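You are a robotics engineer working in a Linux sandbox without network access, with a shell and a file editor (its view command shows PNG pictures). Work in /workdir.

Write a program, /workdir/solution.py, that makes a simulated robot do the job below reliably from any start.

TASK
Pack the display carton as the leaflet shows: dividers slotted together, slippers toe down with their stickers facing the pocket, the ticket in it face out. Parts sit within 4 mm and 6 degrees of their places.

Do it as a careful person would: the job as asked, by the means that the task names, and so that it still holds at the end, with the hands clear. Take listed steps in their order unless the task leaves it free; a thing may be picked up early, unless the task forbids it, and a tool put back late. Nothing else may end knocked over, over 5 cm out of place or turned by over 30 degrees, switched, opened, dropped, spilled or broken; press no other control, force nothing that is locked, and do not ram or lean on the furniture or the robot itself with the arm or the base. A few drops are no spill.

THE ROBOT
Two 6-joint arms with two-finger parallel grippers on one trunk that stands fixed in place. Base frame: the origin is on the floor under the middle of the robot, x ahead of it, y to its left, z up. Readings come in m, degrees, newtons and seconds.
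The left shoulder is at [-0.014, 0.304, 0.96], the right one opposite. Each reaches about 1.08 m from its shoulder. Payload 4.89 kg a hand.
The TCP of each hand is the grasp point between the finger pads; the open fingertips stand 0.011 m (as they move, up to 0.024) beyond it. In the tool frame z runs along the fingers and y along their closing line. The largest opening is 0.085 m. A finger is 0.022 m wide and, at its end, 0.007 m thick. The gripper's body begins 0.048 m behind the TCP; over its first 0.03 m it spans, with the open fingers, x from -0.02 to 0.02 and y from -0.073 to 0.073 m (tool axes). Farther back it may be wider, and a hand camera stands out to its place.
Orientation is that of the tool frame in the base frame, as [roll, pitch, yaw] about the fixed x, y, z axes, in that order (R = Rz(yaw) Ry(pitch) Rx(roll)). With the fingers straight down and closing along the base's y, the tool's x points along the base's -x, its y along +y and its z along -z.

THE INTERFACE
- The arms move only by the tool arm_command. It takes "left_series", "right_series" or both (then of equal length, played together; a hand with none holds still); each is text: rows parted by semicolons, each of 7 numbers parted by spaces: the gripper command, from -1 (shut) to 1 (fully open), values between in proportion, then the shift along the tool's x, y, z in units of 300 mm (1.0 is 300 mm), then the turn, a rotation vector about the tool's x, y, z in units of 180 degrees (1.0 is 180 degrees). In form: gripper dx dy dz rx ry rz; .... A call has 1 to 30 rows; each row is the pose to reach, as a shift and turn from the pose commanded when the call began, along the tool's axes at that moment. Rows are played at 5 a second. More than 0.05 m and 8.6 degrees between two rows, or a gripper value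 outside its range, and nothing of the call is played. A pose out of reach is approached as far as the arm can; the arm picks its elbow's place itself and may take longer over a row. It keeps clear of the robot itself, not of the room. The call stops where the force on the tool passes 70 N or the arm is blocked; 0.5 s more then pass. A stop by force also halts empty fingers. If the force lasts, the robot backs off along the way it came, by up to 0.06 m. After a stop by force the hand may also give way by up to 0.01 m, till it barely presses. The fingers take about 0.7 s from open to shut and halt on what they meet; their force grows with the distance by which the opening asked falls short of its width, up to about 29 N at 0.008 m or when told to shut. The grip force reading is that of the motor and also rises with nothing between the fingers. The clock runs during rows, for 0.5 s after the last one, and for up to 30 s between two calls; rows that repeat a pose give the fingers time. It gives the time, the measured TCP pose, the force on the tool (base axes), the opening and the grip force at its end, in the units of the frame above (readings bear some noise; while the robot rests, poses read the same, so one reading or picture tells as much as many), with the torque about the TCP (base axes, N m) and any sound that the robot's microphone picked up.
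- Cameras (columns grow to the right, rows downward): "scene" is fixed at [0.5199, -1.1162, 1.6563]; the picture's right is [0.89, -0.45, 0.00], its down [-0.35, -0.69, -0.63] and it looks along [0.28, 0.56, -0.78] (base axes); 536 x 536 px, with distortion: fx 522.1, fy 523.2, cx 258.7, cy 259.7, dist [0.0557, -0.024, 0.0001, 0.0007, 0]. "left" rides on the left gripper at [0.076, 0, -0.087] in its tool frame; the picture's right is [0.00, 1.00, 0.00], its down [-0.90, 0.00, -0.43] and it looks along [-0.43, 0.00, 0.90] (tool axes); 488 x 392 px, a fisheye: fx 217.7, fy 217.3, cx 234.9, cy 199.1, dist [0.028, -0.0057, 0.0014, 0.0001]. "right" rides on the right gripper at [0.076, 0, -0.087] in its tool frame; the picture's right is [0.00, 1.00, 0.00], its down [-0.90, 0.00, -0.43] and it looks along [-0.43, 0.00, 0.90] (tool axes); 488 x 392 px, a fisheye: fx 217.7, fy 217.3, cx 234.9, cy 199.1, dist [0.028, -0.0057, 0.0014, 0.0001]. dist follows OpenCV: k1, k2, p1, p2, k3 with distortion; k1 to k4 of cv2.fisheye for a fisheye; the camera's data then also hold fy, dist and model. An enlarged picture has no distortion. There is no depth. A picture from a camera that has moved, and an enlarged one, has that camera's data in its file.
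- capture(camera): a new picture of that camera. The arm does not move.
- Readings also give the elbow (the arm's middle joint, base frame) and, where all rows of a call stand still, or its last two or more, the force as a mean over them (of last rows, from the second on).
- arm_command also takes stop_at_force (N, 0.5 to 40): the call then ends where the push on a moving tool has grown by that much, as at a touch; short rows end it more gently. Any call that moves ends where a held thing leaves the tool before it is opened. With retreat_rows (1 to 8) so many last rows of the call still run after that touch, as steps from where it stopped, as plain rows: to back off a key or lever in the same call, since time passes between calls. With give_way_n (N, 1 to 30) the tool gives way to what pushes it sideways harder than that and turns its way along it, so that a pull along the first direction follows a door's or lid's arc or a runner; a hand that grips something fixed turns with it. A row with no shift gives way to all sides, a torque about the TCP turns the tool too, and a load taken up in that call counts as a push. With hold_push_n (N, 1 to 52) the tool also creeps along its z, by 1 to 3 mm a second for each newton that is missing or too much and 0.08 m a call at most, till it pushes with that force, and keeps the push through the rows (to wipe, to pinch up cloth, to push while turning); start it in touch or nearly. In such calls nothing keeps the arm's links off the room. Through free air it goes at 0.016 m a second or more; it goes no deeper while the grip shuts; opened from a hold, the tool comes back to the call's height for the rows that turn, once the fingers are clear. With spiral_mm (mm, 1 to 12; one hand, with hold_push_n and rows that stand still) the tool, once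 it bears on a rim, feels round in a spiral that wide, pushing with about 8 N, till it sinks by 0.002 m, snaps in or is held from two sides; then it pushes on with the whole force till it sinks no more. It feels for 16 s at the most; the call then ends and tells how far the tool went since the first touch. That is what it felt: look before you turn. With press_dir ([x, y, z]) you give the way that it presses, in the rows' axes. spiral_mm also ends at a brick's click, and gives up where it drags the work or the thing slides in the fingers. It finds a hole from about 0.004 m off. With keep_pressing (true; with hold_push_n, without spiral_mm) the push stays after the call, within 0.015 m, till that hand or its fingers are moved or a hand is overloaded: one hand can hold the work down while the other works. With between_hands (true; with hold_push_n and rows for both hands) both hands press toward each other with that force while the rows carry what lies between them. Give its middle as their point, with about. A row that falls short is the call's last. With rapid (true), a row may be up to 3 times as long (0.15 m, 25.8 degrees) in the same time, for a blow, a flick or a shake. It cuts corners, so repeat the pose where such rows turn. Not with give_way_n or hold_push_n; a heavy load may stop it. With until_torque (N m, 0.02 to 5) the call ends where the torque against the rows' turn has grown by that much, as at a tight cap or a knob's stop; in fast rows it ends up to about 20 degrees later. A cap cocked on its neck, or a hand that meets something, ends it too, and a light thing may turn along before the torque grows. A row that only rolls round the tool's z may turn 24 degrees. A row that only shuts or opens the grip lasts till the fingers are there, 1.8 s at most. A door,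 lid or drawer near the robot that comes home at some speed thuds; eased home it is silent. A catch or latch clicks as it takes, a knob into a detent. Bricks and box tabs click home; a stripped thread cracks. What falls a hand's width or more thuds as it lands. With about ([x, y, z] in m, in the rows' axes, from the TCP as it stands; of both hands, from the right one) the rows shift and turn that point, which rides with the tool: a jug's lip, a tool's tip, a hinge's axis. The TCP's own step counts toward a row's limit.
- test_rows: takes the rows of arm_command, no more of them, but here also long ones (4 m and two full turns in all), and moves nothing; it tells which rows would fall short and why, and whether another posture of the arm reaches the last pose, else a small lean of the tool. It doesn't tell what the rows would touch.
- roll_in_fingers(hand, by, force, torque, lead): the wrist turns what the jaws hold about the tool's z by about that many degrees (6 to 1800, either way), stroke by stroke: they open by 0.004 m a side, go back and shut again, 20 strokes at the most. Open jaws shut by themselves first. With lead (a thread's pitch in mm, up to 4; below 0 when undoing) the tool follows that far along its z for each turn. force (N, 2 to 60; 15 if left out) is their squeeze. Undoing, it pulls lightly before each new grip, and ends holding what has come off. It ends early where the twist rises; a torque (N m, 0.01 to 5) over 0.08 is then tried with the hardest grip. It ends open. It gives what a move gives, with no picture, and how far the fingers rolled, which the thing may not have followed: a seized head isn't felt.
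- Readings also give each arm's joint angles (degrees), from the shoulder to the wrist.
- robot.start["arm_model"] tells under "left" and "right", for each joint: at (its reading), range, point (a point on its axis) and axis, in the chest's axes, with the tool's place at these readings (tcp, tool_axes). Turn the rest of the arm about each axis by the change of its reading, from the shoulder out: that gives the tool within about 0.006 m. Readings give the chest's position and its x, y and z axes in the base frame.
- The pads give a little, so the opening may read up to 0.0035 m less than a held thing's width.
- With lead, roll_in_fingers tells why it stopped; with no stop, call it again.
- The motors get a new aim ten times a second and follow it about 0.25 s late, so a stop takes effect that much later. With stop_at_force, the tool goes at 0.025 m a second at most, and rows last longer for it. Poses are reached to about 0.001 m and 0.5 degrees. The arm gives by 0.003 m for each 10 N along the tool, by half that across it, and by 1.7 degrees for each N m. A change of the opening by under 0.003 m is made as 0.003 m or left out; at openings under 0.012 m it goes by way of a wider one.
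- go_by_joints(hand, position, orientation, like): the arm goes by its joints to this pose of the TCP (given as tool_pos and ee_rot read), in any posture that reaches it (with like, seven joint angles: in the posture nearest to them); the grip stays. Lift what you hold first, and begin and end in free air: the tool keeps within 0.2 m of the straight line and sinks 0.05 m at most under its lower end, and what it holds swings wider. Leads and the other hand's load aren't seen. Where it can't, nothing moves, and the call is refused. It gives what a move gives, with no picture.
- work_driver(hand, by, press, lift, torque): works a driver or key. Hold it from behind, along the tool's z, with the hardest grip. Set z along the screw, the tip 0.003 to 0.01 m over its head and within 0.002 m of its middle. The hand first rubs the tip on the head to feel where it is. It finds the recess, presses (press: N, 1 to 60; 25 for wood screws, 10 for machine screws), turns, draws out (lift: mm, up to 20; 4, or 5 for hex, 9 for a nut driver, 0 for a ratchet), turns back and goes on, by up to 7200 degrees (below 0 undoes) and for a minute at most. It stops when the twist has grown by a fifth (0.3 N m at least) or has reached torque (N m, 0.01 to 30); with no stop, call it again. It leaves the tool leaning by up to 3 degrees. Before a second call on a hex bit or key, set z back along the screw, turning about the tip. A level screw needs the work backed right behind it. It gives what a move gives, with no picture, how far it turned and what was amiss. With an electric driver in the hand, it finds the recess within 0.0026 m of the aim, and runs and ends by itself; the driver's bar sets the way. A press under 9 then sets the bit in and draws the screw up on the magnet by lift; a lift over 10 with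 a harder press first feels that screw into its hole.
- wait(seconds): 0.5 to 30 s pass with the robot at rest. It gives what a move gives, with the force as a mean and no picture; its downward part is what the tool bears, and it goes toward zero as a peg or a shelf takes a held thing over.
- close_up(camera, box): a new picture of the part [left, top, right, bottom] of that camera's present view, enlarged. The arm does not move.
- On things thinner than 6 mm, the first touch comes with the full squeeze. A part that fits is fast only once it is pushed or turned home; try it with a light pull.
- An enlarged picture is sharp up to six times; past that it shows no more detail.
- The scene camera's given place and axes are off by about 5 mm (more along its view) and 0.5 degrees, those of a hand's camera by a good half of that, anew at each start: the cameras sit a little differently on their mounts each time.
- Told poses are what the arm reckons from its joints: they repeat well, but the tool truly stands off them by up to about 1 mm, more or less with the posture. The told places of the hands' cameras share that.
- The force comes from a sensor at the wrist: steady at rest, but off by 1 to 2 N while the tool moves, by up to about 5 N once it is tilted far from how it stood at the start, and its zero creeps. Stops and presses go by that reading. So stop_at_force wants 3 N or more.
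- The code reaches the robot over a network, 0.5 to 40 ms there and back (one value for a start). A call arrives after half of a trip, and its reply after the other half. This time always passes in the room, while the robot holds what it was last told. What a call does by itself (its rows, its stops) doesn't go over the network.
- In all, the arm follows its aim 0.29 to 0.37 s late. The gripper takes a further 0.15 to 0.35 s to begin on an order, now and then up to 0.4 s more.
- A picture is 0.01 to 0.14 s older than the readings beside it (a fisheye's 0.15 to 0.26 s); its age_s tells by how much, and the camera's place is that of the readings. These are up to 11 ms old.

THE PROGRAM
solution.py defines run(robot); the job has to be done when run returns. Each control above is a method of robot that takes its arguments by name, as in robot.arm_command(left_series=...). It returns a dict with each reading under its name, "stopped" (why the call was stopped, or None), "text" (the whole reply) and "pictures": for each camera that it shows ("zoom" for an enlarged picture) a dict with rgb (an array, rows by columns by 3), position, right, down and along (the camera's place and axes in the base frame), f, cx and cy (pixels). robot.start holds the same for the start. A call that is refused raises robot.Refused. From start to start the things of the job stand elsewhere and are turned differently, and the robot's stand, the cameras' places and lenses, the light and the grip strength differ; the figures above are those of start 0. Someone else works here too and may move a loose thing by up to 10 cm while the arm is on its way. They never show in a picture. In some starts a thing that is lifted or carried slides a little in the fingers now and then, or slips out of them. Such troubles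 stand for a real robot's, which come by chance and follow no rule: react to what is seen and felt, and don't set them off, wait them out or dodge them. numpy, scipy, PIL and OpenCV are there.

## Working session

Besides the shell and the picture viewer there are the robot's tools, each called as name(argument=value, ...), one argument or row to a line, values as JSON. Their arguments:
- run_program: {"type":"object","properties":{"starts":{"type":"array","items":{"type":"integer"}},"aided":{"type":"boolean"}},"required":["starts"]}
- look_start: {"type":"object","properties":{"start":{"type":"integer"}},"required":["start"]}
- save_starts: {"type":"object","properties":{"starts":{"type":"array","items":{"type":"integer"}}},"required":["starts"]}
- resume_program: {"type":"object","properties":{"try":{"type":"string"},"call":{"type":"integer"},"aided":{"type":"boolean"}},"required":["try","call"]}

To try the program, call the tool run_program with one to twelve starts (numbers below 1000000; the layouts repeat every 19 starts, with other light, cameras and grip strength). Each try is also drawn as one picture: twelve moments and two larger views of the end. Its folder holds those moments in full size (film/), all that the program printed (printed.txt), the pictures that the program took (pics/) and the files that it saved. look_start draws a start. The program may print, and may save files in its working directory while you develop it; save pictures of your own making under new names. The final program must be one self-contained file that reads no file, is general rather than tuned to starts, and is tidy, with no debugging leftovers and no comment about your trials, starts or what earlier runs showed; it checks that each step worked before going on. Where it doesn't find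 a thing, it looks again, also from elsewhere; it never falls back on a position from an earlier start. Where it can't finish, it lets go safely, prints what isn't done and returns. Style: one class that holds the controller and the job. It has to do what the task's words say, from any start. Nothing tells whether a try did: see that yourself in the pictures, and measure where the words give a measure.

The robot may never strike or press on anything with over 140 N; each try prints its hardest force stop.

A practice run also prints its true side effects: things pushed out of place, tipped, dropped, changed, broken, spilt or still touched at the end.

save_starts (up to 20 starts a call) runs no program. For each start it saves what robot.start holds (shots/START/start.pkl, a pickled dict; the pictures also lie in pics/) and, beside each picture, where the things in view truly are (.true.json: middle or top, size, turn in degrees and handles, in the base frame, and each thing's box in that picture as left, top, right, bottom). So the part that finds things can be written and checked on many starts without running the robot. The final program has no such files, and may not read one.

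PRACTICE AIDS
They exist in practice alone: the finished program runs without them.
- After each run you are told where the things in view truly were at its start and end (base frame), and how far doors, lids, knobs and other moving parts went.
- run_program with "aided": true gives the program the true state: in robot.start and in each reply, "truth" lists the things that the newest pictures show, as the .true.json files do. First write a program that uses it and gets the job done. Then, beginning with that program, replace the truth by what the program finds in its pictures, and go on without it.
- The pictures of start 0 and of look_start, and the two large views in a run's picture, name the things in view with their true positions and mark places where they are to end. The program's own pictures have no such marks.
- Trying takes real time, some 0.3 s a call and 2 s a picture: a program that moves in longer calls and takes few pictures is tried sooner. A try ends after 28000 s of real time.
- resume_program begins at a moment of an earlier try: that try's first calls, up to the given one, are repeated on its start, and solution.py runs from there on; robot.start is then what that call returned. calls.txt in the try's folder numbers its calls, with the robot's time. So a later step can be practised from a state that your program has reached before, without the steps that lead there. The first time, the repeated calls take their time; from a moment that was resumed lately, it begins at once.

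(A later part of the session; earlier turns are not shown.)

```bash
cd /workdir; cat src/p0_head.py src/p1_geo.py src/p2_things.py
```

```text
import itertools

import cv2
import numpy as np
from scipy import ndimage
from scipy.spatial.transform import Rotation


# ---------------------------------------------------------------- geometry

def unit(v):
    v = np.asarray(v, float)
    return v / (np.linalg.norm(v, axis=-1, keepdims=True) + 1e-12)


def turn(axes, degrees):
    return Rotation.from_euler(axes, degrees, degrees=True).as_matrix()


def from_vector(v):
    return cv2.Rodrigues(np.array(v, float))[0]


def to_vector(R):
    return Rotation.from_matrix(R).as_rotvec()


def pose(p=(0, 0, 0), R=np.eye(3)):
    T = np.eye(4)
    T[:3, :3], T[:3, 3] = R, p
    return T


def frame(p, axes):
    """The pose at p whose axes come nearest to the three given ones."""
    u, _, vt = np.linalg.svd(np.transpose(axes))
    return pose(p, u @ vt)


def inverse(T):
    return pose(-T[:3, :3].T @ T[:3, 3], T[:3, :3].T)


def apply(T, points):
    return np.asarray(points, float) @ T[:3, :3].T + T[:3, 3]


def raised(T, height):
    return pose((0, 0, height)) @ T


def backed(tool, distance):
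    return tool @ pose((0, 0, -distance))


def nudge(x):
    """The pose for a shift (m) and a rotation vector (degrees)."""
    return pose(x[:3], from_vector(np.radians(x[3:6])))


def pivot(point, axis, degrees):
    R = from_vector(np.radians(degrees) * np.asarray(axis))
    return pose(point - R @ point, R)


def blend(A, B, share):
    swing = from_vector(share * to_vector(A[:3, :3].T @ B[:3, :3]))
    return pose(A[:3, 3] + share * (B[:3, 3] - A[:3, 3]), A[:3, :3] @ swing)


def apart(A, B):
    """Distance (m) and angle (degrees) between two poses."""
    cosine = (np.sum(A[:3, :3] * B[:3, :3]) - 1) / 2
    return np.array([np.linalg.norm(A[:3, 3] - B[:3, 3]), np.degrees(np.arccos(np.clip(cosine, -1, 1)))])


def near(A, B, distance, degrees):
    return bool(np.all(apart(A, B) < (distance, degrees)))


def heading(v):
    return np.degrees(np.arctan2(v[1], v[0]))


def angle_about(axis, a, b):
    """The turn about the axis that takes direction a to direction b."""
    return np.degrees(np.arctan2(np.linalg.det([axis, a, b]), a @ b - (a @ axis) * (b @ axis)))


def corners(low, high):
    return np.array(list(itertools.product(*zip(low, high))), float)


def ramp(x, zero, one):
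    return np.clip((x - zero) / (one - zero), 0, 1)


# ---------------------------------------------------------------- the things
# Carton, rack, leaflet: origin on the bench, x to the right and y to the back of someone facing them.
# Cards: origin in the middle, x along, z up, print toward -y.
# Slippers: origin in the middle, y to the toe, z from the sole to the strap.

BENCH = 0.74
CARTON = np.array([0.1435, 0.0635, 0.085])
CARTON_FLOOR, CELL_PITCH = 0.004, 0.069
POCKET = np.array([(-0.0555, -0.0715, 0.017), (0.0555, -0.0635, 0.044)])
RACK = np.array([0.150, 0.063, 0.008])
RACK_SLOTS, RACK_SEAT, RACK_RAILS = (0.045, 0.0, -0.045), 0.077, 0.03
LEAFLET_HALF_WIDTH, LEAFLET_LENGTH, LEAFLET_LEAN = 0.21, 0.297, 28
CARDS = {"long": np.array([0.1395, 0.0015, 0.038]), "short": np.array([0.0595, 0.0015, 0.038]),
         "ticket": np.array([0.05, 0.0015, 0.041])}
SLIPPER = np.array([0.031, 0.0755, 0.026])
WIDEST = np.array([0, 0.036, 0])
STICKER, STICKER_RADIUS = np.array([0, -0.0508, -0.0115]), 0.0128
SLIPPER_COLOURS = ("yellow", "pink", "blue", "green")
# Sections of a left slipper in mm: y, left and right edge, and for the strap its height.
SOLE = [(-73.9, -2.7, 2.1), (-71.9, -8.8, 8.8), (-67.8, -15.1, 15.2), (-59.8, -20.8, 20.7), (-50.2, -22.2, 22.5),
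        (-19.9, -23.6, 21.9), (0, -26.3, 24.6), (20, -27.9, 30.5), (35, -28.9, 31.7), (43, -27.6, 30.9),
        (52, -22.1, 29.6), (61, -13.9, 26.5), (68.1, -4.4, 22.6), (72.3, 3.6, 16.3), (73.5, 7.9, 11.7)]
STRAP = [(-0.7, -27.5, 27.5, 51.9), (36.7, -30.7, 31.9, 42.8), (48.8, -25.1, 31.4, 39.1)]
# Holds on a slipper, the surest first: y, z, the axis along which the fingers close, and how wide they open.
HOLDS = [(0.022, -0.002, 0, 0.085), (0.024, 0.013, 1, 0.085), (-0.045, -0.012, 0, 0.08), (0.022, -0.003, 2, 0.085),
         (-0.055, -0.016, 2, 0.04)]
TOE_DOWN = np.array([(-1.0, 0, 0), (0, 0, -1), (0, -1, 0)])
LITTLE_TOE = {"left": 1, "right": -1}  # its side in the carton
WALL_GAP = 0.0023

# The parts in the leaflet's order, each with its place in the carton.
PLACES = {("long", "divider"): pose((0, 0, CARTON_FLOOR + CARDS["long"][2]))}
PLACES.update({("short", f"divider {k + 2}"): pose((k * CELL_PITCH, 0, CARTON_FLOOR + CARDS["short"][2]), turn("z", 90))
               for k in (-1, 0, 1)})
PLACES.update({(foot, SLIPPER_COLOURS[k]): pose(((k - 1.5) * CELL_PITCH, row, CARTON_FLOOR + SLIPPER[1]), TOE_DOWN)
               for foot, row, order in (("left", 0.029, (3, 2, 1, 0)), ("right", -0.029, (0, 1, 2, 3)))
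               for k in order})
PLACES["ticket", "card"] = pose((0, -0.0667, 0.02 + CARDS["ticket"][2]))
SLIPPERS = [part for part in PLACES if part[0] not in CARDS]
DIVIDERS = [part for part in PLACES if part[0] in ("long", "short")]


def leaning(part, degrees):
    """A slipper in its cell, touching the wall at its little toe and leaning away from it."""
    side = LITTLE_TOE[part[0]]
    return pose((side * WALL_GAP, 0, 0)) @ PLACES[part] @ pivot(WIDEST, (0, 0, side), degrees)


def rim(polygon, spacing=0.005):
    """Samples round a flat face (anticlockwise): point, direction, outward direction, face normal."""
    polygon = np.asarray(polygon, float)
    sides = np.roll(polygon, -1, 0) - polygon
    facing, rows = unit(np.cross(polygon, sides).sum(0)), []
    for start, side in zip(polygon, sides):
        count = max(2, round(np.linalg.norm(side) / spacing))
        rows += [(start + side * (k + 0.5) / count, unit(side), np.cross(unit(side), facing), facing)
                 for k in range(count)]
    return np.array(rows)


def level_rectangle(x, y, z):
    return [(-x, -y, z), (x, -y, z), (x, y, z), (-x, y, z)]


def sticker_ring(share=1.0):
    angles = np.linspace(0, 2 * np.pi, 16, endpoint=False)
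    return STICKER + share * STICKER_RADIUS * np.c_[np.cos(angles), np.sin(angles), 0 * angles]


# A model is a list of parts: the outline of convex "solids" or the "rims" of faces, with the "colour"
# on the inner side of these edges (None for any) and how true to shape they are (m).

def carton_model(rough=False):
    """The rough model has no pocket, and suits a camera whose place is not yet known well."""
    inner = rim(level_rectangle(*(CARTON - (0.003, 0.003, 0))), 0.008)
    inner[:, 2] *= -1
    body, tolerance = corners(CARTON * (-1, -1, 0), CARTON), 0.001 if rough else 0.0002
    return [{"solids": [body] if rough else [body, corners(*POCKET)], "colour": "card", "tolerance": tolerance},
            {"rims": inner, "colour": "vivid", "tolerance": tolerance}]


def rack_model():
    return [{"solids": [corners(RACK * (-1, -1, 0), RACK)], "colour": "card", "tolerance": 0.0005}]


def leaflet_model():
    sheet = corners((-LEAFLET_HALF_WIDTH, 0, 0), (LEAFLET_HALF_WIDTH, 0.002, LEAFLET_LENGTH))
    return [{"solids": [sheet @ turn("x", LEAFLET_LEAN)], "colour": "white", "tolerance": 0.002}]


def card_model(kind, colour=None):
    half = CARDS[kind]
    cuts = [(0, 0, 0)] if kind == "ticket" else [(0.003, 0, 0), (0, 0, 0.005)]
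    outline = {"solids": [np.vstack([corners(cut - half, half - cut) for cut in cuts])],
               "colour": colour, "tolerance": 0.0003}
    slots = {"rims": np.array([((k * CELL_PITCH + side * 0.0048, y, half[2]), (0, 1, 0), (-side, 0, 0), (0, 0, 1))
                               for k in (-1, 0, 1) for side in (-1, 1) for y in np.linspace(-0.001, 0.001, 6)]),
             "colour": "light", "tolerance": 0.0002}
    return [outline, slots] if kind == "long" else [outline]


def card_top_model(kind):
    return [{"rims": rim(level_rectangle(*(CARDS[kind] - (0 if kind == "ticket" else 0.002, 0, 0))), 0.008),
             "colour": "light", "tolerance": 0.0004}]


def slipper_model(foot, colour, squash=1.0):
    sole = [[(x, y, z) for x in (left, right) for z in (4, 16.3)] for y, left, right in SOLE]
    arc = np.linspace(0, np.pi, 13)
    strap = [np.c_[(left + right + (right - left) * np.cos(arc)) / 2, y + 0 * arc, 15 + (top - 15) * np.sin(arc)]
             for y, left, right, top in STRAP]
    stretch = np.array([squash if foot == "left" else -squash, 1, 1]) / 1000
    solids = [(np.vstack(piece) - (0.75, 0, 26)) * stretch for piece in (sole[:6], sole[5:7], sole[6:], strap)]
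    sticker = sticker_ring(1.015) * (squash, 1, 1) - stretch * (0.75, 0, 0)
    return [{"solids": solids, "colour": colour, "tolerance": 0.0004},
            {"rims": rim(sticker), "colour": None, "tolerance": 0.0003}]


def moved_model(T, model):
    """The same model, told in another frame."""
    return [{**part, "solids": [apply(T, solid) for solid in part["solids"]]} if "solids" in part else
            {**part, "rims": part["rims"] @ T[:3, :3].T + np.outer((1, 0, 0, 0), T[:3, 3])} for part in model]


def carton_boxes(T):
    low, high = CARTON * (-1, -1, 0), CARTON
    walls = [(low, (high[0], low[1] + 0.007, high[2])), (low, (low[0] + 0.007, *high[1:])),
             ((low[0], high[1] - 0.007, 0), high), ((high[0] - 0.007, *low[1:]), high)]
    return [(T, *box) for box in (*walls, POCKET)]


def body_boxes(part, T):
    """A part at its pose as boxes (pose, low, high)."""
    if part[0] in CARDS:
        return [(T, -CARDS[part[0]], CARDS[part[0]])]
    return [(T, np.array(low), np.array(high)) for low, high in (
        ((-0.015, -0.074, -0.026), (0.015, 0, -0.009)), ((-0.0225, -0.064, -0.026), (0.0225, 0.074, -0.009)),
        ((-0.031, 0, -0.026), (0.031, 0.055, 0.008)), ((-0.02, 0, 0), (0.02, 0.048, 0.026)))]


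def body_balls(part):
    """A part as balls (x, y, z, radius) in its own frame."""
    if part[0] in CARDS:
        x, _, z = CARDS[part[0]] - 0.003
        return np.array([(a, 0, b, 0.003) for a in np.linspace(-x, x, 9) for b in (-z, 0, z)])
    sole = [(x, y, -0.017, 0.009) for y, half in ((-0.066, 0), (-0.05, 0.014), (-0.02, 0.014), (0.04, 0.022),
                                                  (0.066, 0.01)) for x in (-half, half)]
    return np.array([*sole, (0, 0.012, 0, 0.026), (0, 0.036, -0.004, 0.022)])
```

```bash
cd /workdir; cat src/p3_vision.py src/p4_arm.py
```

```text
# ---------------------------------------------------------------- pictures

HAND_CAMERA = frame((0.076, 0, -0.0865), [(0, 1, 0), (-0.9026, 0, -0.4305), (-0.4305, 0, 0.9026)])
BENCH_COLOUR = np.array([0.38, 0.45, 0.51])
# Hue, half the span of hue, least saturation.
COLOURS = {"card": (29, 14, 0.28), "orange": (26, 10, 0.68), "yellow": (57, 13, 0.2), "pink": (346, 21, 0.14),
           "blue": (206, 14, 0.33), "green": (106, 30, 0.2), "bench": (207, 35, 0.11)}


def told_pose(shot):
    return frame(shot["position"], [shot["right"], shot["down"], shot["along"]])


def box_around(lens, seen):
    """The box of a camera's whole view whose enlargement is the square round points (camera frame)."""
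    flat = np.clip(seen[:, :2] / np.maximum(seen[:, 2:], 0.02), -1.25, 1.25)
    middle, half = (flat.min(0) + flat.max(0)) / 2, max(np.ptp(flat, axis=0).max() / 2, 0.085)
    square = corners(middle - half, middle + half)
    if lens.get("model") == "fisheye":
        radius = np.linalg.norm(square, axis=1, keepdims=True) + 1e-9
        square *= np.arctan(radius) * (1 + lens["dist"][0] * np.arctan(radius) ** 2) / radius
    pixels = np.clip(square * lens["f"] + (lens["cx"], lens["cy"]), 0, lens["rgb"].shape[1::-1])
    return [int(v) for v in np.sort(pixels, axis=0)[1:3].ravel()]


def viewpoint(target, axes, distance):
    """The tool pose with these axes from which the hand camera sees a target clear of the fingers."""
    return pose(target, axes) @ pose(-apply(HAND_CAMERA, distance * unit((0, -0.28, 1))))


def white_balance(rgb):
    """The gains that give the bench, which fills much of this picture, its proper colour."""
    cool = rgb[..., 2] / (rgb[..., 0] + 0.05)
    gains = BENCH_COLOUR / np.median(rgb[cool >= np.percentile(cool, 75)], axis=0)
    return (gains / gains.mean()).astype(np.float32)


def unclipped(picture, hue):
    """The picture with its overexposed channels raised a little, as they would be on a thing of this hue."""
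    typical = cv2.cvtColor(np.float32([[(hue, 0.35, 1)]]), cv2.COLOR_HSV2RGB)
    rgb = picture["rgb"]
    wanted = np.max(rgb / np.maximum(typical, 0.87), axis=2, keepdims=True) * typical
    return rgb + picture["overexposed"] * np.maximum(wanted - rgb, 0)


def project(picture, points):
    seen = apply(inverse(picture["pose"]), points)
    return seen[..., :2] / np.maximum(seen[..., 2:], 1e-3) * picture["f"] + picture["centre"]


def sample(image, pixels):
    grid = np.clip(np.asarray(pixels, np.float32), -9, 9999)
    if grid.ndim == 2:
        return sample(image, grid[None])[0]
    return cv2.remap(image, grid, None, cv2.INTER_LINEAR, borderMode=cv2.BORDER_REPLICATE)


def colour_map(picture, colour):
    """For each pixel, how well (0 to 1) it fits a named colour; "light" and "vivid" are open scales."""
    if colour not in picture["maps"]:
        rgb = unclipped(picture, COLOURS[colour][0]) if colour in COLOURS else picture["rgb"]
        smooth = cv2.GaussianBlur(rgb, (0, 0), 0.7)
        hue, saturation, value = cv2.split(cv2.cvtColor(smooth, cv2.COLOR_RGB2HSV))
        if colour == "light":
            result = 2.5 * np.log(smooth.mean(2) + 0.03)
        elif colour == "vivid":
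            result = 1.5 * np.log(np.maximum(smooth[..., 0] - smooth[..., 1], 0) + 0.05)
        elif colour == "white":
            result = ramp(saturation - picture["overexposed"].max(2) / 10, 0.26, 0.18)
            result *= ramp(value / np.percentile(value, 98), 0.72, 0.85)
        else:
            middle, span, least = COLOURS[colour]
            result = (ramp(np.abs((hue - middle + 180) % 360 - 180), span + 3, span - 3)
                      * ramp(saturation, least - 0.05, least + 0.05) * ramp(value, 0.1, 0.18))
        picture["maps"][colour] = result.astype(np.float32)
    return picture["maps"][colour]


def in_view(picture, pixels):
    return np.all((pixels > 3) & (pixels < np.array(picture["rgb"].shape[1::-1]) - 4), axis=-1)


def shown(picture, points, screens=()):
    """Which points are in the picture, and not behind a hand or one of the boxes."""
    clear = in_view(picture, project(picture, points))
    for T, low, high in [*picture["hands"], *screens]:
        eye = (picture["pose"][:3, 3] - T[:3, 3]) @ T[:3, :3]
        way = (points - T[:3, 3]) @ T[:3, :3] - eye + 1e-12
        a, b = (low - eye) / way, (high - eye) / way
        enter, leave = np.minimum(a, b).max(-1), np.maximum(a, b).min(-1)
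        clear &= (enter > leave) | (enter < 0) | ((1 - enter) * np.linalg.norm(way, axis=-1) < 0.003)
    return clear


def colour_share(picture, colour, points):
    """How well the points that the picture shows fit a colour, on average."""
    seen = shown(picture, points)
    return np.sum(seen * sample(colour_map(picture, colour), project(picture, points))) / max(seen.sum(), 1)


def depth_inside(hull, pixels):
    """How far the pixels lie inside a convex polygon; below 0 is outside."""
    along = unit(np.roll(hull, -1, 0) - hull)
    outward = np.c_[along[:, 1], -along[:, 0]]
    return np.min(np.sum(outward * hull, 1) - pixels @ outward.T, axis=1)


def silhouette(solids, T, picture, count):
    """Points (thing's frame) and outward picture normals on the outline of convex solids."""
    flats = [project(picture, apply(T, solid)) for solid in solids]
    orders = [cv2.convexHull(flat.astype(np.float32), returnPoints=False).ravel() for flat in flats]
    hulls = [flat[order] for flat, order in zip(flats, orders)]
    rings = [solid[order] for solid, order in zip(solids, orders)]
    marks = [np.r_[0, np.cumsum(np.linalg.norm(np.roll(ring, -1, 0) - ring, axis=1))] for ring in rings]
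    spacing = max(ends[-1] for ends in marks) / count
    points, normals = [], []
    for ring, hull, ends in zip(rings, hulls, marks):
        where = np.interp(np.arange(spacing / 2, ends[-1], spacing), ends, np.arange(len(ends)))
        side, share = where.astype(int), (where % 1)[:, None]
        spots = ring[side] + share * (np.roll(ring, -1, 0) - ring)[side]
        outward = unit((np.roll(hull, -1, 0) - hull)[side, ::-1] * (1, -1))
        beside = project(picture, apply(T, spots)) + outward
        free = np.all([depth_inside(other, beside) < 0 for other in hulls], axis=0)
        points.append(spots[free])
        normals.append(outward[free])
    return np.vstack(points), np.vstack(normals)


def face_edges(rims, T, picture):
    """Points (thing's frame) and outward picture normals on the rims of the faces in view."""
    points, along, outward, facing = rims.transpose(1, 0, 2)
    pixels = project(picture, apply(T, points))
    normals = unit(project(picture, apply(T, points + 1e-4 * along)) - pixels)[:, ::-1] * (1, -1)
    normals *= np.sign(np.sum(normals * (project(picture, apply(T, points + 1e-4 * outward)) - pixels), 1))[:, None]
    faced = np.sum(unit(apply(inverse(T), picture["pose"][:3, 3]) - points) * facing, 1) > 0.15
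    return points[faced], normals[faced]


def edge_candidates(part, T, picture, reach, screens):
    """Looks across each visible edge of a model's part, up to reach (m), for edges in the picture.

    Gives the edge's points and normals, and a table with a row for each point: the size of a pixel,
    the noise (pixels), the places of five edges along the normal, and their strengths."""
    if "rims" in part:
        points, normals = face_edges(part["rims"], T, picture)
    else:
        points, normals = silhouette(part["solids"], T, picture, 130 / len(part["solids"]) ** 0.5)
    visible = shown(picture, apply(T, points), screens)
    points, normals = points[visible], normals[visible]
    if not len(points):
        return points, normals, np.zeros((0, 12))
    pixels = project(picture, apply(T, points))
    grain = apply(inverse(picture["pose"]) @ T, points)[:, 2] / picture["f"]
    limit = np.clip(reach / grain, 3, 70)[:, None]
    steps = np.arange(-int(limit.max()) - 4, int(limit.max()) + 5)
    lines = pixels[:, None] + steps[None, :, None] * normals[:, None]
    colours = sum(sample(picture["rgb"], lines + normals[:, None, ::-1] * (k, -k)) for k in (-1.2, 0, 1.2)) / 3
    slope = np.linalg.norm(ndimage.gaussian_filter1d(colours, 0.8, axis=1, order=1), axis=2)
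    strength = np.sqrt(ramp(slope, 0.012, 0.1)) * (slope >= ndimage.maximum_filter1d(slope, 3, axis=1))
    strength *= in_view(picture, lines) & (np.abs(steps) <= limit)
    if part["colour"]:
        member = sample(colour_map(picture, part["colour"]), lines)
        strength *= ramp(ndimage.correlate1d(member, [0.3, 0.4, 0.3, 0, -0.3, -0.4, -0.3], axis=1), 0.08, 0.4)
    rows, best = np.arange(len(points))[:, None], np.argsort(-strength[:, 1:-1], axis=1)[:, :5] + 1
    before, at, after = (slope[rows, best + k] for k in (-1, 0, 1))
    offsets = steps[best] + np.clip((after - before) / (2 * np.abs(2 * at - before - after) + 1e-9), -0.5, 0.5)
    return points, normals, np.c_[grain, np.hypot(0.5, part["tolerance"] / grain),
                                  offsets + np.sum(pixels * normals, 1)[:, None], strength[rows, best]]


def vote(slopes, offsets, strengths, widths):
    """A random search for the change x that brings most edges (x @ slopes) onto edges found."""
    chance, best = np.random.default_rng(0), np.zeros((1, len(slopes)))
    for scatter, width in zip((1.0, 0.5, 0.25, 0.12, 0.06), widths):
        tries = np.vstack([best, chance.choice(best, 400) + scatter * chance.normal(size=(400, len(slopes)))])
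        moves = (tries @ slopes / width).astype(np.float32)
        hits = np.max([strength / (1 + (moves - offset) ** 2) for offset, strength
                       in zip(np.float32(offsets.T / width), np.float32(strengths.T))], axis=0)
        best = tries[np.argsort(0.4 * np.sum(tries ** 2, 1) - hits.sum(1))[:15]]
    return best[0]


def fit(model, T, pictures, spread, reach, screens=(), about=(0, 0, 0),
        camera="scene", play=(0.0007, 0.0007, 0, 0, 0, 0)):
    """Refines a thing's pose, and the place of one camera, on the edges in the pictures.

    spread and play tell how far (m, degrees; own axes) thing and camera may be off; a seventh spread
    lets the thing's width vary by that share. The thing turns about the given point of its own.
    Gives the pose, the share of the visible edges that were found where they belong, and the
    camera's correction."""
    scales = np.diag(np.r_[play, spread, 0])
    scales = scales[scales.any(1)]

    def unpack(x):
        values = x @ scales
        correction = nudge(values[:6])
        thing = T @ pose(about) @ nudge(values[6:12]) @ inverse(pose(about)) @ np.diag([1 + values[12], 1, 1, 1])
        views = [{**p, "pose": p["pose"] @ correction} if p["camera"] == camera else p for p in pictures]
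        return thing, list(itertools.product(views, model)), correction

    def places(x, edges):
        thing, views, _ = unpack(x)
        return np.concatenate([np.sum(normals * project(picture, apply(thing, points)), 1)
                               for (picture, _), (points, normals, _) in zip(views, edges)])

    x = np.zeros(len(scales))
    for stage, radius in enumerate((reach, min(reach, 0.004), 0.002)):
        thing, views, _ = unpack(x)
        edges = [edge_candidates(part, thing, p, radius + part["tolerance"], screens) for p, part in views]
        table = np.vstack([found for _, _, found in edges])
        if len(table) < 8:
            return T, 0.0, np.eye(4)
        (grain, noise), strengths, at = table[:, :2].T, table[:, 7:], places(x, edges)
        offsets = table[:, 2:7] - at[:, None]
        slopes = np.array([places(x + 1e-3 * step, edges) - at for step in np.eye(len(x))]) / 1e-3
        change = np.zeros(len(x))
        if stage == 0:
            change = vote(slopes, offsets, strengths, np.geomspace(np.maximum(0.2 * reach / grain, noise), noise, 5))
        for softness in (3, 2, 2, 2):
            misses = (offsets - (change @ slopes)[:, None]) / noise[:, None]
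            weights = ramp(strengths, 0.1, 0.5) / (1 + (misses / softness) ** 2) ** 2
            miss, pull = misses[np.arange(len(misses)), weights.argmax(1)], 0.3 * weights.max(1) * slopes / noise
            change += np.linalg.solve(pull @ (slopes / noise).T + np.eye(len(x)), pull @ miss - x - change)
        x += change
    agreed = np.any((strengths > 0.2) & (np.abs(misses) < 2.2), axis=1)
    thing, _, correction = unpack(x)
    return frame(thing[:3, 3], thing[:3, :3].T), agreed.sum() / max(len(agreed), 20), correction


def best_first(fits):
    return sorted(fits, key=lambda result: -result[1])


def first_good(fits):
    """The first fit that leaves no doubt, or else the best one."""
    doubtful = []
    for result in fits:
        if result[1] > 0.8:
            return result
        doubtful.append(result)
    return best_first(doubtful)[0]


def search(part, rest, pictures, low, high, yaws=range(0, 360, 12), step=0.005):
    """Poses, likeliest first, in which a thing's colour fills its outline and ends there.

    It lies in its resting pose, turned about the vertical, between low and high (x, y)."""
    middle = apply(rest, np.vstack(part["solids"]).mean(0))
    spots = np.dstack(np.meshgrid(np.arange(low[0], high[0], step), np.arange(low[1], high[1], step), middle[2]))
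    pixels = [project(picture, spots) for picture in pictures]
    coloured = [in_view(p, at) * sample(cv2.blur(colour_map(p, part["colour"]), (21, 21)), at)
                for p, at in zip(pictures, pixels)]
    spots = spots[np.max(coloured, axis=0) > 0.5]
    tiles, found = (spots[:, :2] // 0.12) @ (100, 1), []
    for tile, yaw in itertools.product(np.unique(tiles), yaws):
        group, turned = spots[tiles == tile], pose(R=turn("z", yaw)) @ rest
        T = pose((group.mean(0) - apply(turned, np.vstack(part["solids"]).mean(0))) * (1, 1, 0)) @ turned
        shifts, contrast, count = group - group.mean(0), 0, 0
        for picture in pictures:
            if in_view(picture, project(picture, group)).any():
                points, normals = silhouette(part["solids"], T, picture, 50 / len(part["solids"]) ** 0.5)
                at = project(picture, apply(T, points) + shifts[:, None])
                across = normals * 1.2 * step * picture["f"] / apply(inverse(picture["pose"]), group[0])[2]
                inner, outer = (sample(colour_map(picture, part["colour"]), at + k * across) for k in (-1, 1))
                contrast += np.sum((inner - outer) * in_view(picture, at), 1)
                count += in_view(picture, at).sum(1)
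        scores = contrast / (count + 10)
        found.append((scores.max(), pose(shifts[scores.argmax()]) @ T))
    kept = []
    for score, T in sorted(found, key=lambda item: -item[0]):
        rivals = [other for other in kept if near(T, other, 0.05, 181)]
        if score > 0.25 and len(rivals) < 4 and not any(near(T, other, 0.012, 13) for other in rivals):
            kept.append(T)
    return kept[:14]


def coloured_body(pictures, colour, low, high, step, known):
    """The largest clump of points that have a colour in all pictures that show them past the known boxes."""
    grid = np.stack(np.meshgrid(*(np.arange(a, b, step) for a, b in zip(low, high)), indexing="ij"), -1)
    points = grid.reshape(len(grid), -1, 3)
    seen = np.array([shown(picture, points, known) for picture in pictures])
    fits = np.array([sample(colour_map(picture, colour), project(picture, points)) > 0.5 for picture in pictures])
    solid = np.all(fits | ~seen, axis=0) & (seen.sum(0) >= len(pictures) // 2)
    clumps, count = ndimage.label(ndimage.binary_opening(solid.reshape(grid.shape[:3]), np.ones((2, 2, 2))))
    return grid[clumps == np.bincount(clumps.ravel())[1:].argmax() + 1] if count else None


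def poses_along(points):
    """Poses in the middle of a clump of points, with y either way along it and rolled all round."""
    axes = np.linalg.eigh(np.cov(points.T))[1]
    lying = pose(points.mean(0), np.c_[axes[:, 1], axes[:, 2], np.cross(axes[:, 1], axes[:, 2])])
    return [lying @ pose(R=turn("yz", (roll, flip))) for flip in (0, 180) for roll in range(0, 360, 30)]


def colours_at(pictures, points, screens=()):
    """The colours of the points in all the pictures that show them."""
    return np.vstack([sample(p["rgb"], project(p, points))[shown(p, points, screens)] for p in pictures])


def read_sticker(T, pictures, screens=()):
    """Which foot a slipper is for, by its red or dark blue sticker; None where neither is seen."""
    red, green, blue = colours_at(pictures, apply(T, sticker_ring(0.8)), screens).T
    if np.sum(red > 1.75 * np.maximum(green, blue)) > 0.3 * len(red):
        return "left"
    return "right" if np.sum(blue > 1.33 * np.maximum(red, green)) > 0.3 * len(red) else None



def shows_print(T, pictures, screens):
    """Whether the red print of the ticket is seen on the side where it belongs."""
    face = [(x, -CARDS["ticket"][1], z) for x in np.linspace(-0.04, 0.04, 40) for z in np.linspace(0.012, 0.03, 8)]
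    red, green, blue = colours_at(pictures, apply(T, face), [*screens, *body_boxes(("ticket", "card"), T)]).T
    return np.sum(red > 1.4 * np.maximum(green, blue)) >= 0.06 * len(red)

# ---------------------------------------------------------------- arms and obstacles

DOWN = np.diag([-1.0, 1.0, -1.0])
MOVING_JOINTS = [0, 1, 3, 4, 5, 6]


def read_arm(start, side):
    told, chest = start["arm_model"][side], frame(start["chest position"], start["chest axes"])
    at, limits, points, axes = (np.array(told[key], float)[MOVING_JOINTS]
                                for key in ("at", "range", "point", "axis"))
    points[5] = points[4] + ((points[5] - points[4]) @ axes[4]) * axes[4]
    return {"at": at, "limits": limits, "points": apply(chest, points), "axes": unit(axes) @ chest[:3, :3].T,
            "tool": chest @ frame(told["tcp"], told["tool_axes"])}


def forward(arm, joints):
    """The tool's pose and the places of the joints."""
    moved, places = np.eye(4), []
    for point, axis, change in zip(arm["points"], arm["axes"], joints - arm["at"]):
        places.append(apply(moved, point))
        moved = moved @ pivot(point, axis, change)
    return moved @ arm["tool"], np.array(places)


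def joints_for(arm, tool, spare=1.0):
    """The elbow-up joint angles for a tool pose; None where too little is to spare to the limits."""
    (base, shoulder, elbow, _, wrist, knuckle), axes = arm["points"], arm["axes"]
    across, motion = axes[1], tool @ inverse(arm["tool"])
    offset = np.cross(unit((wrist - knuckle) * (1, 1, 0)), base - knuckle)[2]
    before, after = (heading(v) - np.degrees(np.arcsin(np.clip(offset / np.hypot(*v[:2]), -1, 1)))
                     for v in (knuckle - base, apply(motion, knuckle) - base))
    pan = (after - before) * axes[0][2]
    motion = pivot(base, axes[0], -pan) @ motion
    ahead = motion[:3, :3] @ axes[5]
    pitch = angle_about(across, axes[5], ahead)
    pitched = pivot(wrist, across, pitch)[:3, :3]
    upper, lower, span = (v - (v @ across) * across for v in (
        elbow - shoulder, wrist - elbow, apply(motion, knuckle) + pitched @ (wrist - knuckle) - shoulder))
    cosine = (span @ span - upper @ upper - lower @ lower) / (2 * np.sqrt((upper @ upper) * (lower @ lower)))
    if abs(cosine) > 1.002 - 0.022 * spare:
        return None
    bent = angle_about(across, upper, lower)
    bend = np.sign(bent) * np.degrees(np.arccos(np.clip(cosine, -1, 1))) - bent
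    lift = angle_about(across, upper + pivot(elbow, across, bend)[:3, :3] @ lower, span)
    nod = angle_about(axes[4], axes[5], pitched.T @ ahead)
    rest = pivot(knuckle, axes[4], -nod)[:3, :3] @ pitched.T @ motion[:3, :3]
    joints = arm["at"] + [pan, lift, bend * (axes[2] @ across), (pitch - lift - bend) * (axes[3] @ across),
                          nod, angle_about(axes[5], axes[4], rest @ axes[4])]
    low, high = arm["limits"].T
    joints = (joints - low + 4) % 360 + low - 4
    within = np.all((joints > low - 1 + 3 * spare) & (joints < high + 1 - 3 * spare))
    return joints if within and abs(ahead @ across) < 1 - 0.05 * spare else None


def fingertip(opening):
    """How far the fingertips stand beyond the TCP."""
    return np.interp(opening, (0, 0.03, 0.06, 0.085), (0.024, 0.023, 0.0185, 0.011))


def hand_balls(opening):
    """The gripper, its camera and the wrist as balls (x, y, z, radius) in the tool frame."""
    half, tip = opening / 2, fingertip(opening)
    finger = [(x, half + 0.004, tip - z, 0.004) for x in (-0.007, 0.007) for z in (0.004, 0.014)]
    finger += [(0, half + 0.008, tip - 0.028, 0.011), (0, half + 0.012, tip - 0.05, 0.016),
               (0, 0.03 + half / 2, -0.055, 0.021), (0, 0.045, -0.08, 0.021)]
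    body = [(0, 0, -0.09, 0.036), (0, 0, -0.13, 0.043), (0, 0, -0.18, 0.045), (0, 0, -0.245, 0.062),
            (0.085, 0, -0.102, 0.024), (0.055, 0, -0.11, 0.014), (-0.048, 0, -0.13, 0.024)]
    return np.vstack([finger, np.array(finger) * (1, -1, 1, 1), body])


def hand_boxes(tool, opening):
    """The gripper as boxes, for telling what it hides from a camera."""
    half, tip = opening / 2, fingertip(opening)
    spans = [((-0.04, -0.042, -0.32), (0.04, 0.042, -0.052)), ((-0.07, -0.07, -0.32), (0.07, 0.07, -0.19)),
             ((-0.07, -0.02, -0.15), (0.105, 0.02, -0.092))]
    for side in (1, -1):
        spans += [((-0.013, side * (half - 0.001), -0.02), (0.013, side * (half + 0.017), tip + 0.002)),
                  ((-0.021, side * (half / 2), -0.1), (0.021, side * 0.076, tip - 0.036))]
    return [(tool, *np.sort(span, axis=0)) for span in spans]


def moved_balls(T, balls):
    return np.c_[apply(T, balls[:, :3]), balls[:, 3]]


def link_balls(places):
    """The forearm and the first wrist joints as balls."""
    return np.c_[np.vstack([np.linspace(places[2], places[3], 6), places[4]]), np.full(7, 0.062)]


def clearance(balls, boxes):
    """The least gap between the boxes (pose, low, high) and a set of balls, or each of several sets."""
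    least = np.ones(balls.shape[:-2])
    for T, low, high in boxes:
        local = (balls[..., :3] - T[:3, 3]) @ T[:3, :3]
        beyond = np.maximum(low - local, local - high)
        gaps = np.linalg.norm(np.maximum(beyond, 0), axis=-1) + np.minimum(beyond.max(-1), 0)
        least = np.minimum(least, np.min(gaps - balls[..., 3], axis=-1))
    return least


def grown(boxes, margin):
    return [(T, np.subtract(low, margin), np.add(high, margin)) for T, low, high in boxes]


def joint_rows(arm, a, b):
    """Tool poses and joint places, a row apart, from joint angles a to b."""
    count = 2
    while True:
        shares = np.linspace(0, 1, count + 1)
        states = [forward(arm, a + (b - a) * share) for share in shares]
        longest = max(np.max(apart(p[0], q[0]) / (0.042, 8.0)) for p, q in zip(states, states[1:]))
        if longest < 1:
            ends = [forward(arm, a + (b - a) * share) for share in (0.3 / count, 1 - 0.3 / count)]
            return [ends[0], *states[1:-1], ends[1], states[-1]]
        count = int(count * longest) + 1


def pointing(spin, lean=0.0, toward=0.0):
    """The tool's axes, fingers down, turned about the vertical and leaning toward a heading."""
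    return turn("zyz", (spin - toward, -lean, toward)) @ DOWN


def heel_grasp(slant):
    """The tool in a slipper's frame, gripping the sides of the heel and slanted toward the toe."""
    lowest = 0.003 + 0.011 * np.sin(np.radians(slant)) - SLIPPER[2]
    return backed(pose((0, -0.035, lowest), pointing(-90, slant, 90)), fingertip(0.03))


def heel_width(grasp):
    """How wide a slipper is between the fingertips of a heel grasp."""
    return 0.0545 + 0.22 * apply(grasp, (0, 0, fingertip(0.03)))[1]


def any_grasps(T):
    """Tool poses (in its own frame) and openings that grip a slipper at T from above, the surest first."""
    found, up = [], T[2, :3]
    ways = [(0, 0), *itertools.product((12, 24, 36, 48, 58, 66), range(0, 360, 15))]
    for (rank, (y, z, axis, opening)), (lean, toward) in itertools.product(enumerate(HOLDS), ways):
        along = pointing(0, lean, toward)[:, 2] @ T[:3, :3]
        square, level = unit(np.eye(3)[axis] - along[axis] * along), unit(np.cross(along, up))
        lines = [square, level] if lean and abs(square @ level) < 0.99 else [square]
        for across, short in itertools.product(lines, (0.003, 0.009, 0.015)):
            askew, slope = 1 - across[axis] ** 2, abs(across @ up - across[axis] * up[axis])
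            if askew < (0.52 if rank == 2 else 0.18) and slope < (0.13 if rank == 2 else 0.42):
                doubt = 0.4 * min(rank, 2) + 7 * askew + along[2] + 30 * short
                found += [(doubt, backed(pose((0, y, z), np.c_[np.cross(side, along), side, along]), short), opening)
                          for side in (across, -across)]
    return [item[1:] for item in sorted(found, key=lambda item: item[0])]


def squared_up(T):
    """A part's pose in the hand once the pads have turned its nearest axis onto their closing line."""
    axis = T[:3, np.abs(T[1, :3]).argmax()]
    swing = unit(np.cross(axis * np.sign(axis[1]), (0, 1, 0))) * np.arccos(min(abs(axis[1]), 1))
    return pose(R=from_vector(swing)) @ T


def centred(T):
    """The same, and midway between the pads."""
    T = squared_up(T)
    return pose((0, -T[1, 3], 0)) @ T


def let_go_pose(part, grasp):
    """A slipper's pose over a spot on the bench, as upright and as low as this grasp allows."""
    excess = max(np.arccos(np.clip(-grasp[2, 2], -1, 1)) - np.radians(62), 0)
    tilt = pose(R=from_vector(excess * unit(np.cross(grasp[:3, 2], (0, 0, -1)))))
    balls = np.vstack([moved_balls(tilt, body_balls(part)), moved_balls(tilt @ grasp, hand_balls(WIDE))])
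    return raised(tilt, np.max(balls[:, 3] - balls[:, 2]))
```

```bash
cd /workdir; cat dev/debug.py dev/j.py dev/off.py dev/lg.sh dev/ed.py; cat dev/sum.py; ls dev
```

```text
# ---- development harness (not part of the final program)
import pickle as _pk, sys as _sys, time as _time, traceback as _tb
np.set_printoptions(precision=1, suppress=True, linewidth=200)
_out=open('out.txt','w'); _pics=[]; _fits=[]; _cur=[None]; _calls=[0]; _truth={}
def _log(*a): print('%5.0f c%d'%(_cur[0].reading['t'],_calls[0]),*a,file=_out,flush=True)
def _six(D): return np.r_[D[:3,3]*1000,np.degrees(to_vector(D[:3,:3]))]
_fit=fit
def fit(model,T,pictures,spread,reach=0.005,screens=(),*a,**kw):
    r=_fit(model,T,pictures,spread,reach,screens,*a,**kw); f=_sys._getframe(1)
    while f.f_code.co_name in('<genexpr>','first_good','best_first'): f=f.f_back
    name=f.f_code.co_name
    _fits.append(dict(name=name,model=model,T=T,pics=[(p['id'],p['pose']) for p in pictures],args=(spread,reach,screens,*a),kw=kw,result=r))
    _log('  fit',len(_fits)-1,name,'q %.2f'%r[1],_six(inverse(T)@r[0]),'cam',_six(r[2]),[p['id'] for p in pictures])
    return r
class _Link:
    def __init__(s,robot): s.r=robot; s.start=robot.start; s.Refused=robot.Refused
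    def __getattr__(s,name):
        def call(**kw):
            _calls[0]+=1; r=getattr(s.r,name)(**kw)
            if name=='close_up': _truth['raw']=r['pictures']['zoom']['rgb']
            if r.get('truth'):
                tool=np.array(r.get('right_tool_pos',_cur[0].reading['right_tool_pos']))
                for t in r['truth']:
                    o=[u for u in _truth.get('now',[]) if u['name']==t['name']]
                    if o and min(np.linalg.norm(np.subtract(u['centre'],t['centre'])) for u in o)>0.006 and not any(t['name'].split()[0] in (h[0],'size') for h in _cur[0].held if 'left the' not in (r.get('stopped') or '')):
                        _log('MOVED',t['name'],o[0]['centre'],o[0]['yaw'],'->',t['centre'],t['yaw'],t['tilt'],t['foot_top_z'],'tool',tool.round(2).tolist())
                _truth['now']=r['truth']; _truth.setdefault('all',[]).append((_calls[0],name,r['truth']))
            if r.get('stopped'): _log('STOP' if 'as much as' not in r['stopped'] else '  touch',r['stopped'][11:70],r.get('right_force'),r.get('right_opening'))
            if 'sound' in r.get('text','') or 'thud' in r.get('text',''): _log('SOUND',[l for l in r['text'].split('\n') if 'sound' in l or 'thud' in l])
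            return r
        return call
def _wrap(name):
    g=getattr(Packer,name)
    def f(s,*a,**k):
        _log(name,*[x for x in a if isinstance(x,(str,tuple,float))]); t=_time.process_time(); n0=len(_fits)
        try: r=g(s,*a,**k)
        except Setback as e:
            if not hasattr(e,'seen'): _log('SETBACK in',name,*[x for x in a if isinstance(x,tuple)][:1],e); e.seen=1
            raise
        if name=='sits_well' and max(f['result'][1] for f in _fits[n0:])>0.35:
            k=max(range(n0,len(_fits)),key=lambda k:_fits[k]['result'][1]); P=inverse(s.carton)@_fits[k]['result'][0]; _log('PLACED',a[0],_six(pose(P[:3,3]-PLACES[a[0]][:3,3],P[:3,:3]@PLACES[a[0]][:3,:3].T)),'' if r else 'NOTE bad q %.2f f%d'%(_fits[k]['result'][1],k))
        if name=='close_on': _log('  opening %.1f'%(s.opening()*1000),s.reading['right_grasp_force'],_six(a[2]@s.held[a[0]]))
        if name=='pack_part': _states.append((_calls[0],_pk.dumps({k:v for k,v in s.__dict__.items() if k not in('robot','reading','overview','scene')}|{'scene':{**s.scene,'overexposed':0,'rgb':np.zeros(s.scene['rgb'].shape[:2],bool),'maps':{}}}),[(p['id'],p['pose']) for p in s.overview]))
        if _time.process_time()-t>8: _log('  cpu',name,round(_time.process_time()-t))
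        return r
    setattr(Packer,name,f)
_states=[]
for _n,_v in list(vars(Packer).items()):
    if callable(_v) and _n not in 'lift carton_distance carton_seen failed_before askew tool opening arm_boxes lost insist in_carton showing_poses see_again play line grip obstacles room_for picture carton_points packing_grasp __init__ best_match free_spots round_place view face follow_carton travel pack work lower screens way_in still_holding'.split(): _wrap(_n)
_picture=Packer.picture
def _pic(s,*a,**k):
    p=_picture(s,*a,**k); p['id']=len(_pics)
    _pics.append({**p,'overexposed':0,'rgb':cv2.imencode('.png',_truth['raw'])[1],'gain':s.gains[p['camera']],'maps':{},'truth':_truth.get('now'),'tool':s.tool(),'opening':s.opening(),'tag':_sys._getframe(1).f_code.co_name})
    return p
Packer.picture=_pic
def _restore(p,run,call):
    D=_pk.load(open('/workdir/runs/%s/log.pkl'%run,'rb')); c,state,ov=[s for s in D['states'] if s[0]<=call][-1]
    p.__dict__.update(_pk.loads(state))
    for i,T in ov:
        q=dict(D['pics'][i]); q['id']=len(_pics); _pics.append(dict(q)); raw=cv2.imdecode(q['rgb'],1).astype(np.float32)/255; q.update(rgb=raw*q['gain'],overexposed=ramp(raw,.94,.98),maps={},pose=T); p.overview.append(q)
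def _true(p,part):
    tr=_truth['now']; t=[t for t in tr if t['name'].startswith(' '.join(part))]; ds=[u['centre'] for u in tr if 'divider' in u['name']]
    return ((np.array(t[0]['centre'])-np.mean(ds,0)*(1,1,0))@p.carton[:3,:3]-PLACES[part][:3,3]-(0,0,BENCH))*1000 if t else None
def job(p): p.work()
def run(robot):
    p=Packer(_Link(robot)); _cur[0]=p
    try: job(p)
    except Exception: _tb.print_exc(file=_out); print('EXC',_tb.format_exc()[-150:])
    try:
        for k,v in PLACES.items():
            if k[0] in ('left','right') and 'now' in _truth: d=_true(p,k); print('TRUE',k[0][0].upper()+k[1][0],None if d is None else d.round(1),file=_out)
    except Exception: pass
    _out.close(); _pk.dump(dict(pics=_pics,fits=_fits,states=_states,truth=_truth.get('all'),start={k:v for k,v in robot.start.items()}),open('log.pkl','wb'))
def job(p):
    p.set_up()
    p.arrange_carton()
    for part in [*DIVIDERS[:3],('ticket','card')]:
        try:
            p.take_card(part); p.lift(part); p.line_up(part,p.way_in(part)[0]); p.recover(part); _log('FOUND',part in p.loose)
            p.pack_part(part)
        except Setback as e: p.recover(part)
    p.hands_clear()
exec(open('/workdir/dev/lib.py').read())
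exec(compile(open('/workdir/src/p5_control.py').read(),'p5_control.py','exec'))
class _R: pass
def packer(run,call=10**9):
    D=load(run); r=_R(); r.start=D['start']; p=Packer(r)
    c,state,ov=([s for s in D['states'] if s[0]<=call] or D['states'][:1])[-1]
    p.__dict__.update(pickle.loads(state)); p.overview=[getpic(D,i,T) for i,T in ov]; p.D=D
    return p
def why(p,tool,opening,*without):
    j=joints_for(p.arms['right'],tool)
    if j is None: return 'reach'
    names=['bench','unseen','leaflet','rack','carton',*p.packed,*p.loose]; B=np.vstack([moved_balls(tool,hand_balls(opening)),link_balls(forward(p.arms['right'],j)[1])])
    g=[(clearance(B[:,None],p.obstacles(*[m for m in names if m!=n])),n) for n in names if n not in without]
    c,n=min(g,key=lambda a:a[0].min()); return '%s b%d %.1f'%(n,c.argmin(),c.min()*1000)
#!/bin/bash
# lg.sh run [from-call] [n]
grep -vE " fit |sits_well|let_go|release|close_on \(|lift_slipper|measure_held|line_up|put_in|take_|empty_hand|  opening|approach_slipper \(.*\)$|TRUE" /workdir/runs/$1*/out.txt | awk -v f=${2:-0} '{split($2,a,"c"); if (a[2]>=f) print}' | sed -E "s/ +/ /g; s/\('(.)[a-z]*', '(.)[a-z]* ?([0-9]?)'\)/\1\2\3/g; s/ toddler slipper//; s/ tool \[.*//" | cut -c1-140 | awk '{k=$2; if (k==p && $3=="PLACED") {$1="";$2="";$3=""; printf " |%s",$0} else printf "\n%s",$0; p=k}' | sed -E 's/ +/ /g' | head -${3:-40}; echo
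import re
class F:
    def __init__(s,n): s.p='/workdir/'+n; s.t=open(s.p).read()
    def rep(s,a,b):
        assert s.t.count(a)==1,(s.t.count(a),a); s.t=s.t.replace(a,b); return s
    def fn(s,name,new):
        m=re.search(r'^( *)def %s\(.*\n(?:\1 .*\n|\n(?=\1 ))*'%name,s.t,re.M); assert m,name
        s.t=s.t[:m.start()]+new.strip('\n')+('\n' if new else '')+s.t[m.end()+(0 if new else 1):]; return s
    def save(s): open(s.p,'w').write(s.t)
# sum.py run-prefix [-v]: compact summary
import glob,re,sys,numpy as np
np.set_printoptions(precision=1,suppress=True,linewidth=200)
allq={};allp=[]
for d in sorted(glob.glob('/workdir/runs/%s*'%sys.argv[1])):
    try: L=[re.sub(' +',' ',l.strip()) for l in open(d+'/out.txt')]
    except Exception as e: print(d,e); continue
    print('==',d.split('/')[-1],[l for l in L if not l.startswith('TRUE')][-1][:40]); cnt={}; last={}; first={}
    for l in L:
        m=re.match(r'\d+ c\d+ fit (\d+) (\w+) q (\S+)',l)
        if m and not m[2].startswith(('find_','best_')): allq.setdefault(m[2],[]).append((float(m[3]),d.split('start')[-1]+':'+m[1]))
        m=re.search(r"PLACED \('(\w+)', '([\w ]+)'\) \[(.*)\]",l)
        if m: last[m[1],m[2]]=np.array(m[3].split(),float); first.setdefault((m[1],m[2]),last[m[1],m[2]])
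        if re.search('SETBACK|STOP.*force|Error|NOTE|Refused'+'|MOVED'*('-v' in sys.argv),l):
            l=re.sub(r"^\d+ |SETBACK in |PLACED |NOTE bad |'| toddler slipper|\(stopped in row \d+ \(right hand\): |; the comm.*|the arm did not arrive | tool \[.*",'',l); l=re.sub(r'\((\w)\w+, (\w)[\w ]*\)',lambda m:m[1].upper()+m[2],l)
            key=l[-25:]; cnt[key]=cnt.get(key,0)+1
            if cnt[key]<3 and sum(min(c,2) for c in cnt.values())<(30 if '-v' in sys.argv else 9): print('  ',l[:130])
    if '-p' in sys.argv: print('   placed',' '.join('%s%s %.1f/%.0f'%(k[0][0].upper(),k[1][0],np.linalg.norm(v[:3]),np.linalg.norm(v[3:])) for k,v in last.items()))
    tr=[l.split(' ',2) for l in L if l.startswith('TRUE')]
    if tr and '-p' in sys.argv: print('   true',' '.join('%s %.1f'%(a,np.linalg.norm(np.array(b.strip('[]').split(),float))) for _,a,b in tr if b!='None'))
    allp+=[v*((1,1,1,1,1,1) if k[0]=='left' else (-1,1,1,1,-1,-1)) for k,v in first.items() if k[0] in('left','right')]
for k,v in allq.items(): print(k,'median %.2f'%np.median([a for a,_ in v]),' '.join('%.2f@%s'%a for a in sorted(v)[:5]))
if allp: print('first placements',len(allp),'mean',np.mean(allp,0),'sd',np.std(allp,0),'x',np.percentile(np.array(allp)[:,0],[0,10,25,50,75,90,100]))
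a.png
b.png
base.py
bias.py
cal.py
cal2.pkl
debug.py
e.py
e1.py
e2.py
e3.py
e4.py
e5.py
e6.py
ed.py
extra.py
fs.py
held.py
hist.py
j.py
lg.sh
lib.py
m0.png
m1.png
m2.png
mont.py
ms.py
off.py
par.py
pl.py
plan.py
q.py
show.py
src_021
src_026
sum.py
t.py
t1.py
t2.py
t3.py
t4.py
t5.py
t6.py
tools.py
tr.py
tw.py
v1.py
v2.py
v3.py
v4.py
```

```bash
cd /workdir; cat dev/lib.py dev/ms.py; grep -n "ticket" runs/035_start30/out.txt | head -20
```

```text
for f in ('p0_head','p1_geo','p2_things','p3_vision','p4_arm'): exec(compile(open('/workdir/src/%s.py'%f).read(),f+'.py','exec'))
exec(open('/workdir/dev/tools.py').read())
# ms.py scale cols run:item[:index]...
exec(open('/workdir/dev/lib.py').read())
sc=float(sys.argv[1]); ims=[];lab=[];C={}
for a in sys.argv[3:]:
    r,a,*ix=a.split(':'); D=C.get(r) or C.setdefault(r,load(r.replace('.','_start')+('/' if 0 else '')) if '.' not in r else load('/workdir/runs/%s/log.pkl'%r.replace('.','_start')))
    if a[0]=='p': ims.append(draw(getpic(D,int(a[1:])),[],sc)); lab.append(r+' '+a); continue
    f=D['fits'][int(a[1:])]
    for j,(i,T) in enumerate(f['pics']):
        if ix and str(j) not in ix[0]: continue
        p=getpic(D,i,T)
        if p['camera']==f.get('kw',{}).get('camera','scene'): p['pose']=T@f['result'][2]
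        ims.append(draw(p,[(f['model'],f['result'][0])],sc,f['args'][2])); lab.append('%s %s p%d %s %.2f'%(r,a,i,f['name'],f['result'][1]))
sheet(ims,int(sys.argv[2]),labels=lab)
369:  324 c181 take_card ('ticket', 'card')
370:  328 c182 close_on ('ticket', 'card') (0.001, 0.006)
372:  335 c185 line_up ('ticket', 'card')
373:  338 c186 measure_held ('ticket', 'card')
376:  340 c190 recover ('ticket', 'card')
385:  343 c193 put_back ('ticket', 'card')
389:  363 c204 inspect ('ticket', 'card')
391:  366 c208 sits_well ('ticket', 'card')
393:  366 c208 PLACED ('ticket', 'card') [ 0.7  0.7 -2.1  1.1 -0.7 -0.4] 
420:  377 c212 pack_part ('ticket', 'card')
421:  377 c212 SETBACK in pack_part ('ticket', 'card') it is not found
422:  377 c212 recover ('ticket', 'card')
428:  390 c222 sits_well ('ticket', 'card')
430:  390 c222 PLACED ('ticket', 'card') [ 0.9  0.8 -1.8  1.2 -0.7 -0.5] 
```

```bash
cd /workdir; sed -n 389,394p runs/035_start30/out.txt; cat dev/tools.py | head -50
```

```text
  363 c204 inspect ('ticket', 'card')
  366 c208   fit 274 carton_seen q 0.98 [ 0.4 -0.2  0.   0.   0.   0.4] cam [-0.1 -0.1  0.   0.   0.   0. ] [74, 75, 76]
  366 c208 sits_well ('ticket', 'card')
  366 c208   fit 275 sits_well q 0.52 [ 0.7  0.7 -2.1  1.1 -0.7 -0.4] cam [-0.7  0.   0.   0.   0.   0. ] [74, 75, 76]
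  366 c208 PLACED ('ticket', 'card') [ 0.7  0.7 -2.1  1.1 -0.7 -0.4] 
  366 c208 find_cards
import pickle,json,glob,sys,os,time
np.set_printoptions(precision=2,suppress=True,linewidth=170)
def mk(c,corr=np.eye(4),gain=1):
    return dict(overexposed=ramp(c['rgb'].astype(np.float32)/255,.94,.98),rgb=c['rgb'].astype(np.float32)/255*np.float32(gain),f=c['f'],centre=np.array([c['cx'],c['cy']]),pose=told_pose(c)@corr,hands=hand_boxes(c['tool'],c.get('opening',0.085)) if 'tool' in c else [],maps={},tag=c.get('tag'),truth=c.get('truth'),tool=c.get('tool'),camera=c.get('cam'))
def draw(pic,items,scale=1,screens=()):
    im=cv2.resize((np.clip(pic['rgb'],0,1)*255).astype(np.uint8),None,fx=scale,fy=scale,interpolation=cv2.INTER_CUBIC if scale>1 else cv2.INTER_AREA)
    for model,T in items:
      for part in model:
        pts,n,tab=edge_candidates(part,T,pic,0.002+part['tolerance'],screens)
        if not len(pts): continue
        px=project(pic,apply(T,pts))
        ok=np.any((tab[:,7:]>0.2)&(np.abs(tab[:,2:7]-(px*n).sum(1)[:,None])<2.2*tab[:,1:2]),1)
        for p,o in zip(px,ok): cv2.circle(im,tuple(np.round(((np.clip(p,-50,2000)+0.5)*scale-0.5)*16).astype(int).tolist()),14,(0,255,0) if o else (255,0,255),-1,cv2.LINE_AA,4)
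    return im
def sheet(ims,cols,out='/workdir/dev/a.png',labels=None):
    h=max(i.shape[0] for i in ims);w=max(i.shape[1] for i in ims)
    W=np.zeros((h*((len(ims)+cols-1)//cols),w*min(cols,len(ims)),3),np.uint8)
    for k,i in enumerate(ims):
        if i.dtype!=np.uint8: i=(np.clip(i,0,1)*255).astype(np.uint8)
        if i.ndim==2: i=np.dstack([i]*3)
        W[h*(k//cols):h*(k//cols)+i.shape[0],w*(k%cols):w*(k%cols)+i.shape[1]]=i
        if labels: cv2.putText(W,str(labels[k]),(w*(k%cols)+4,h*(k//cols)+14),0,0.45,(255,255,0),1,cv2.LINE_AA)
    cv2.imwrite(out,W[...,::-1])
def brief(T): return '%s %.1f'%((T[:3,3]*1000).round(1),heading(T[:3,0]))
def load(run):
    D=pickle.load(open(glob.glob('/workdir/runs/%s*/log.pkl'%run)[0] if '/' not in run else run,'rb')); return D
def getpic(D,i,T=None):
    p=dict(D['pics'][i]); raw=cv2.imdecode(p['rgb'],1).astype(np.float32)/255; p['rgb']=raw*p['gain']; p['overexposed']=ramp(raw,.94,.98); p['maps']={}
    if T is not None: p['pose']=T
    return p
```

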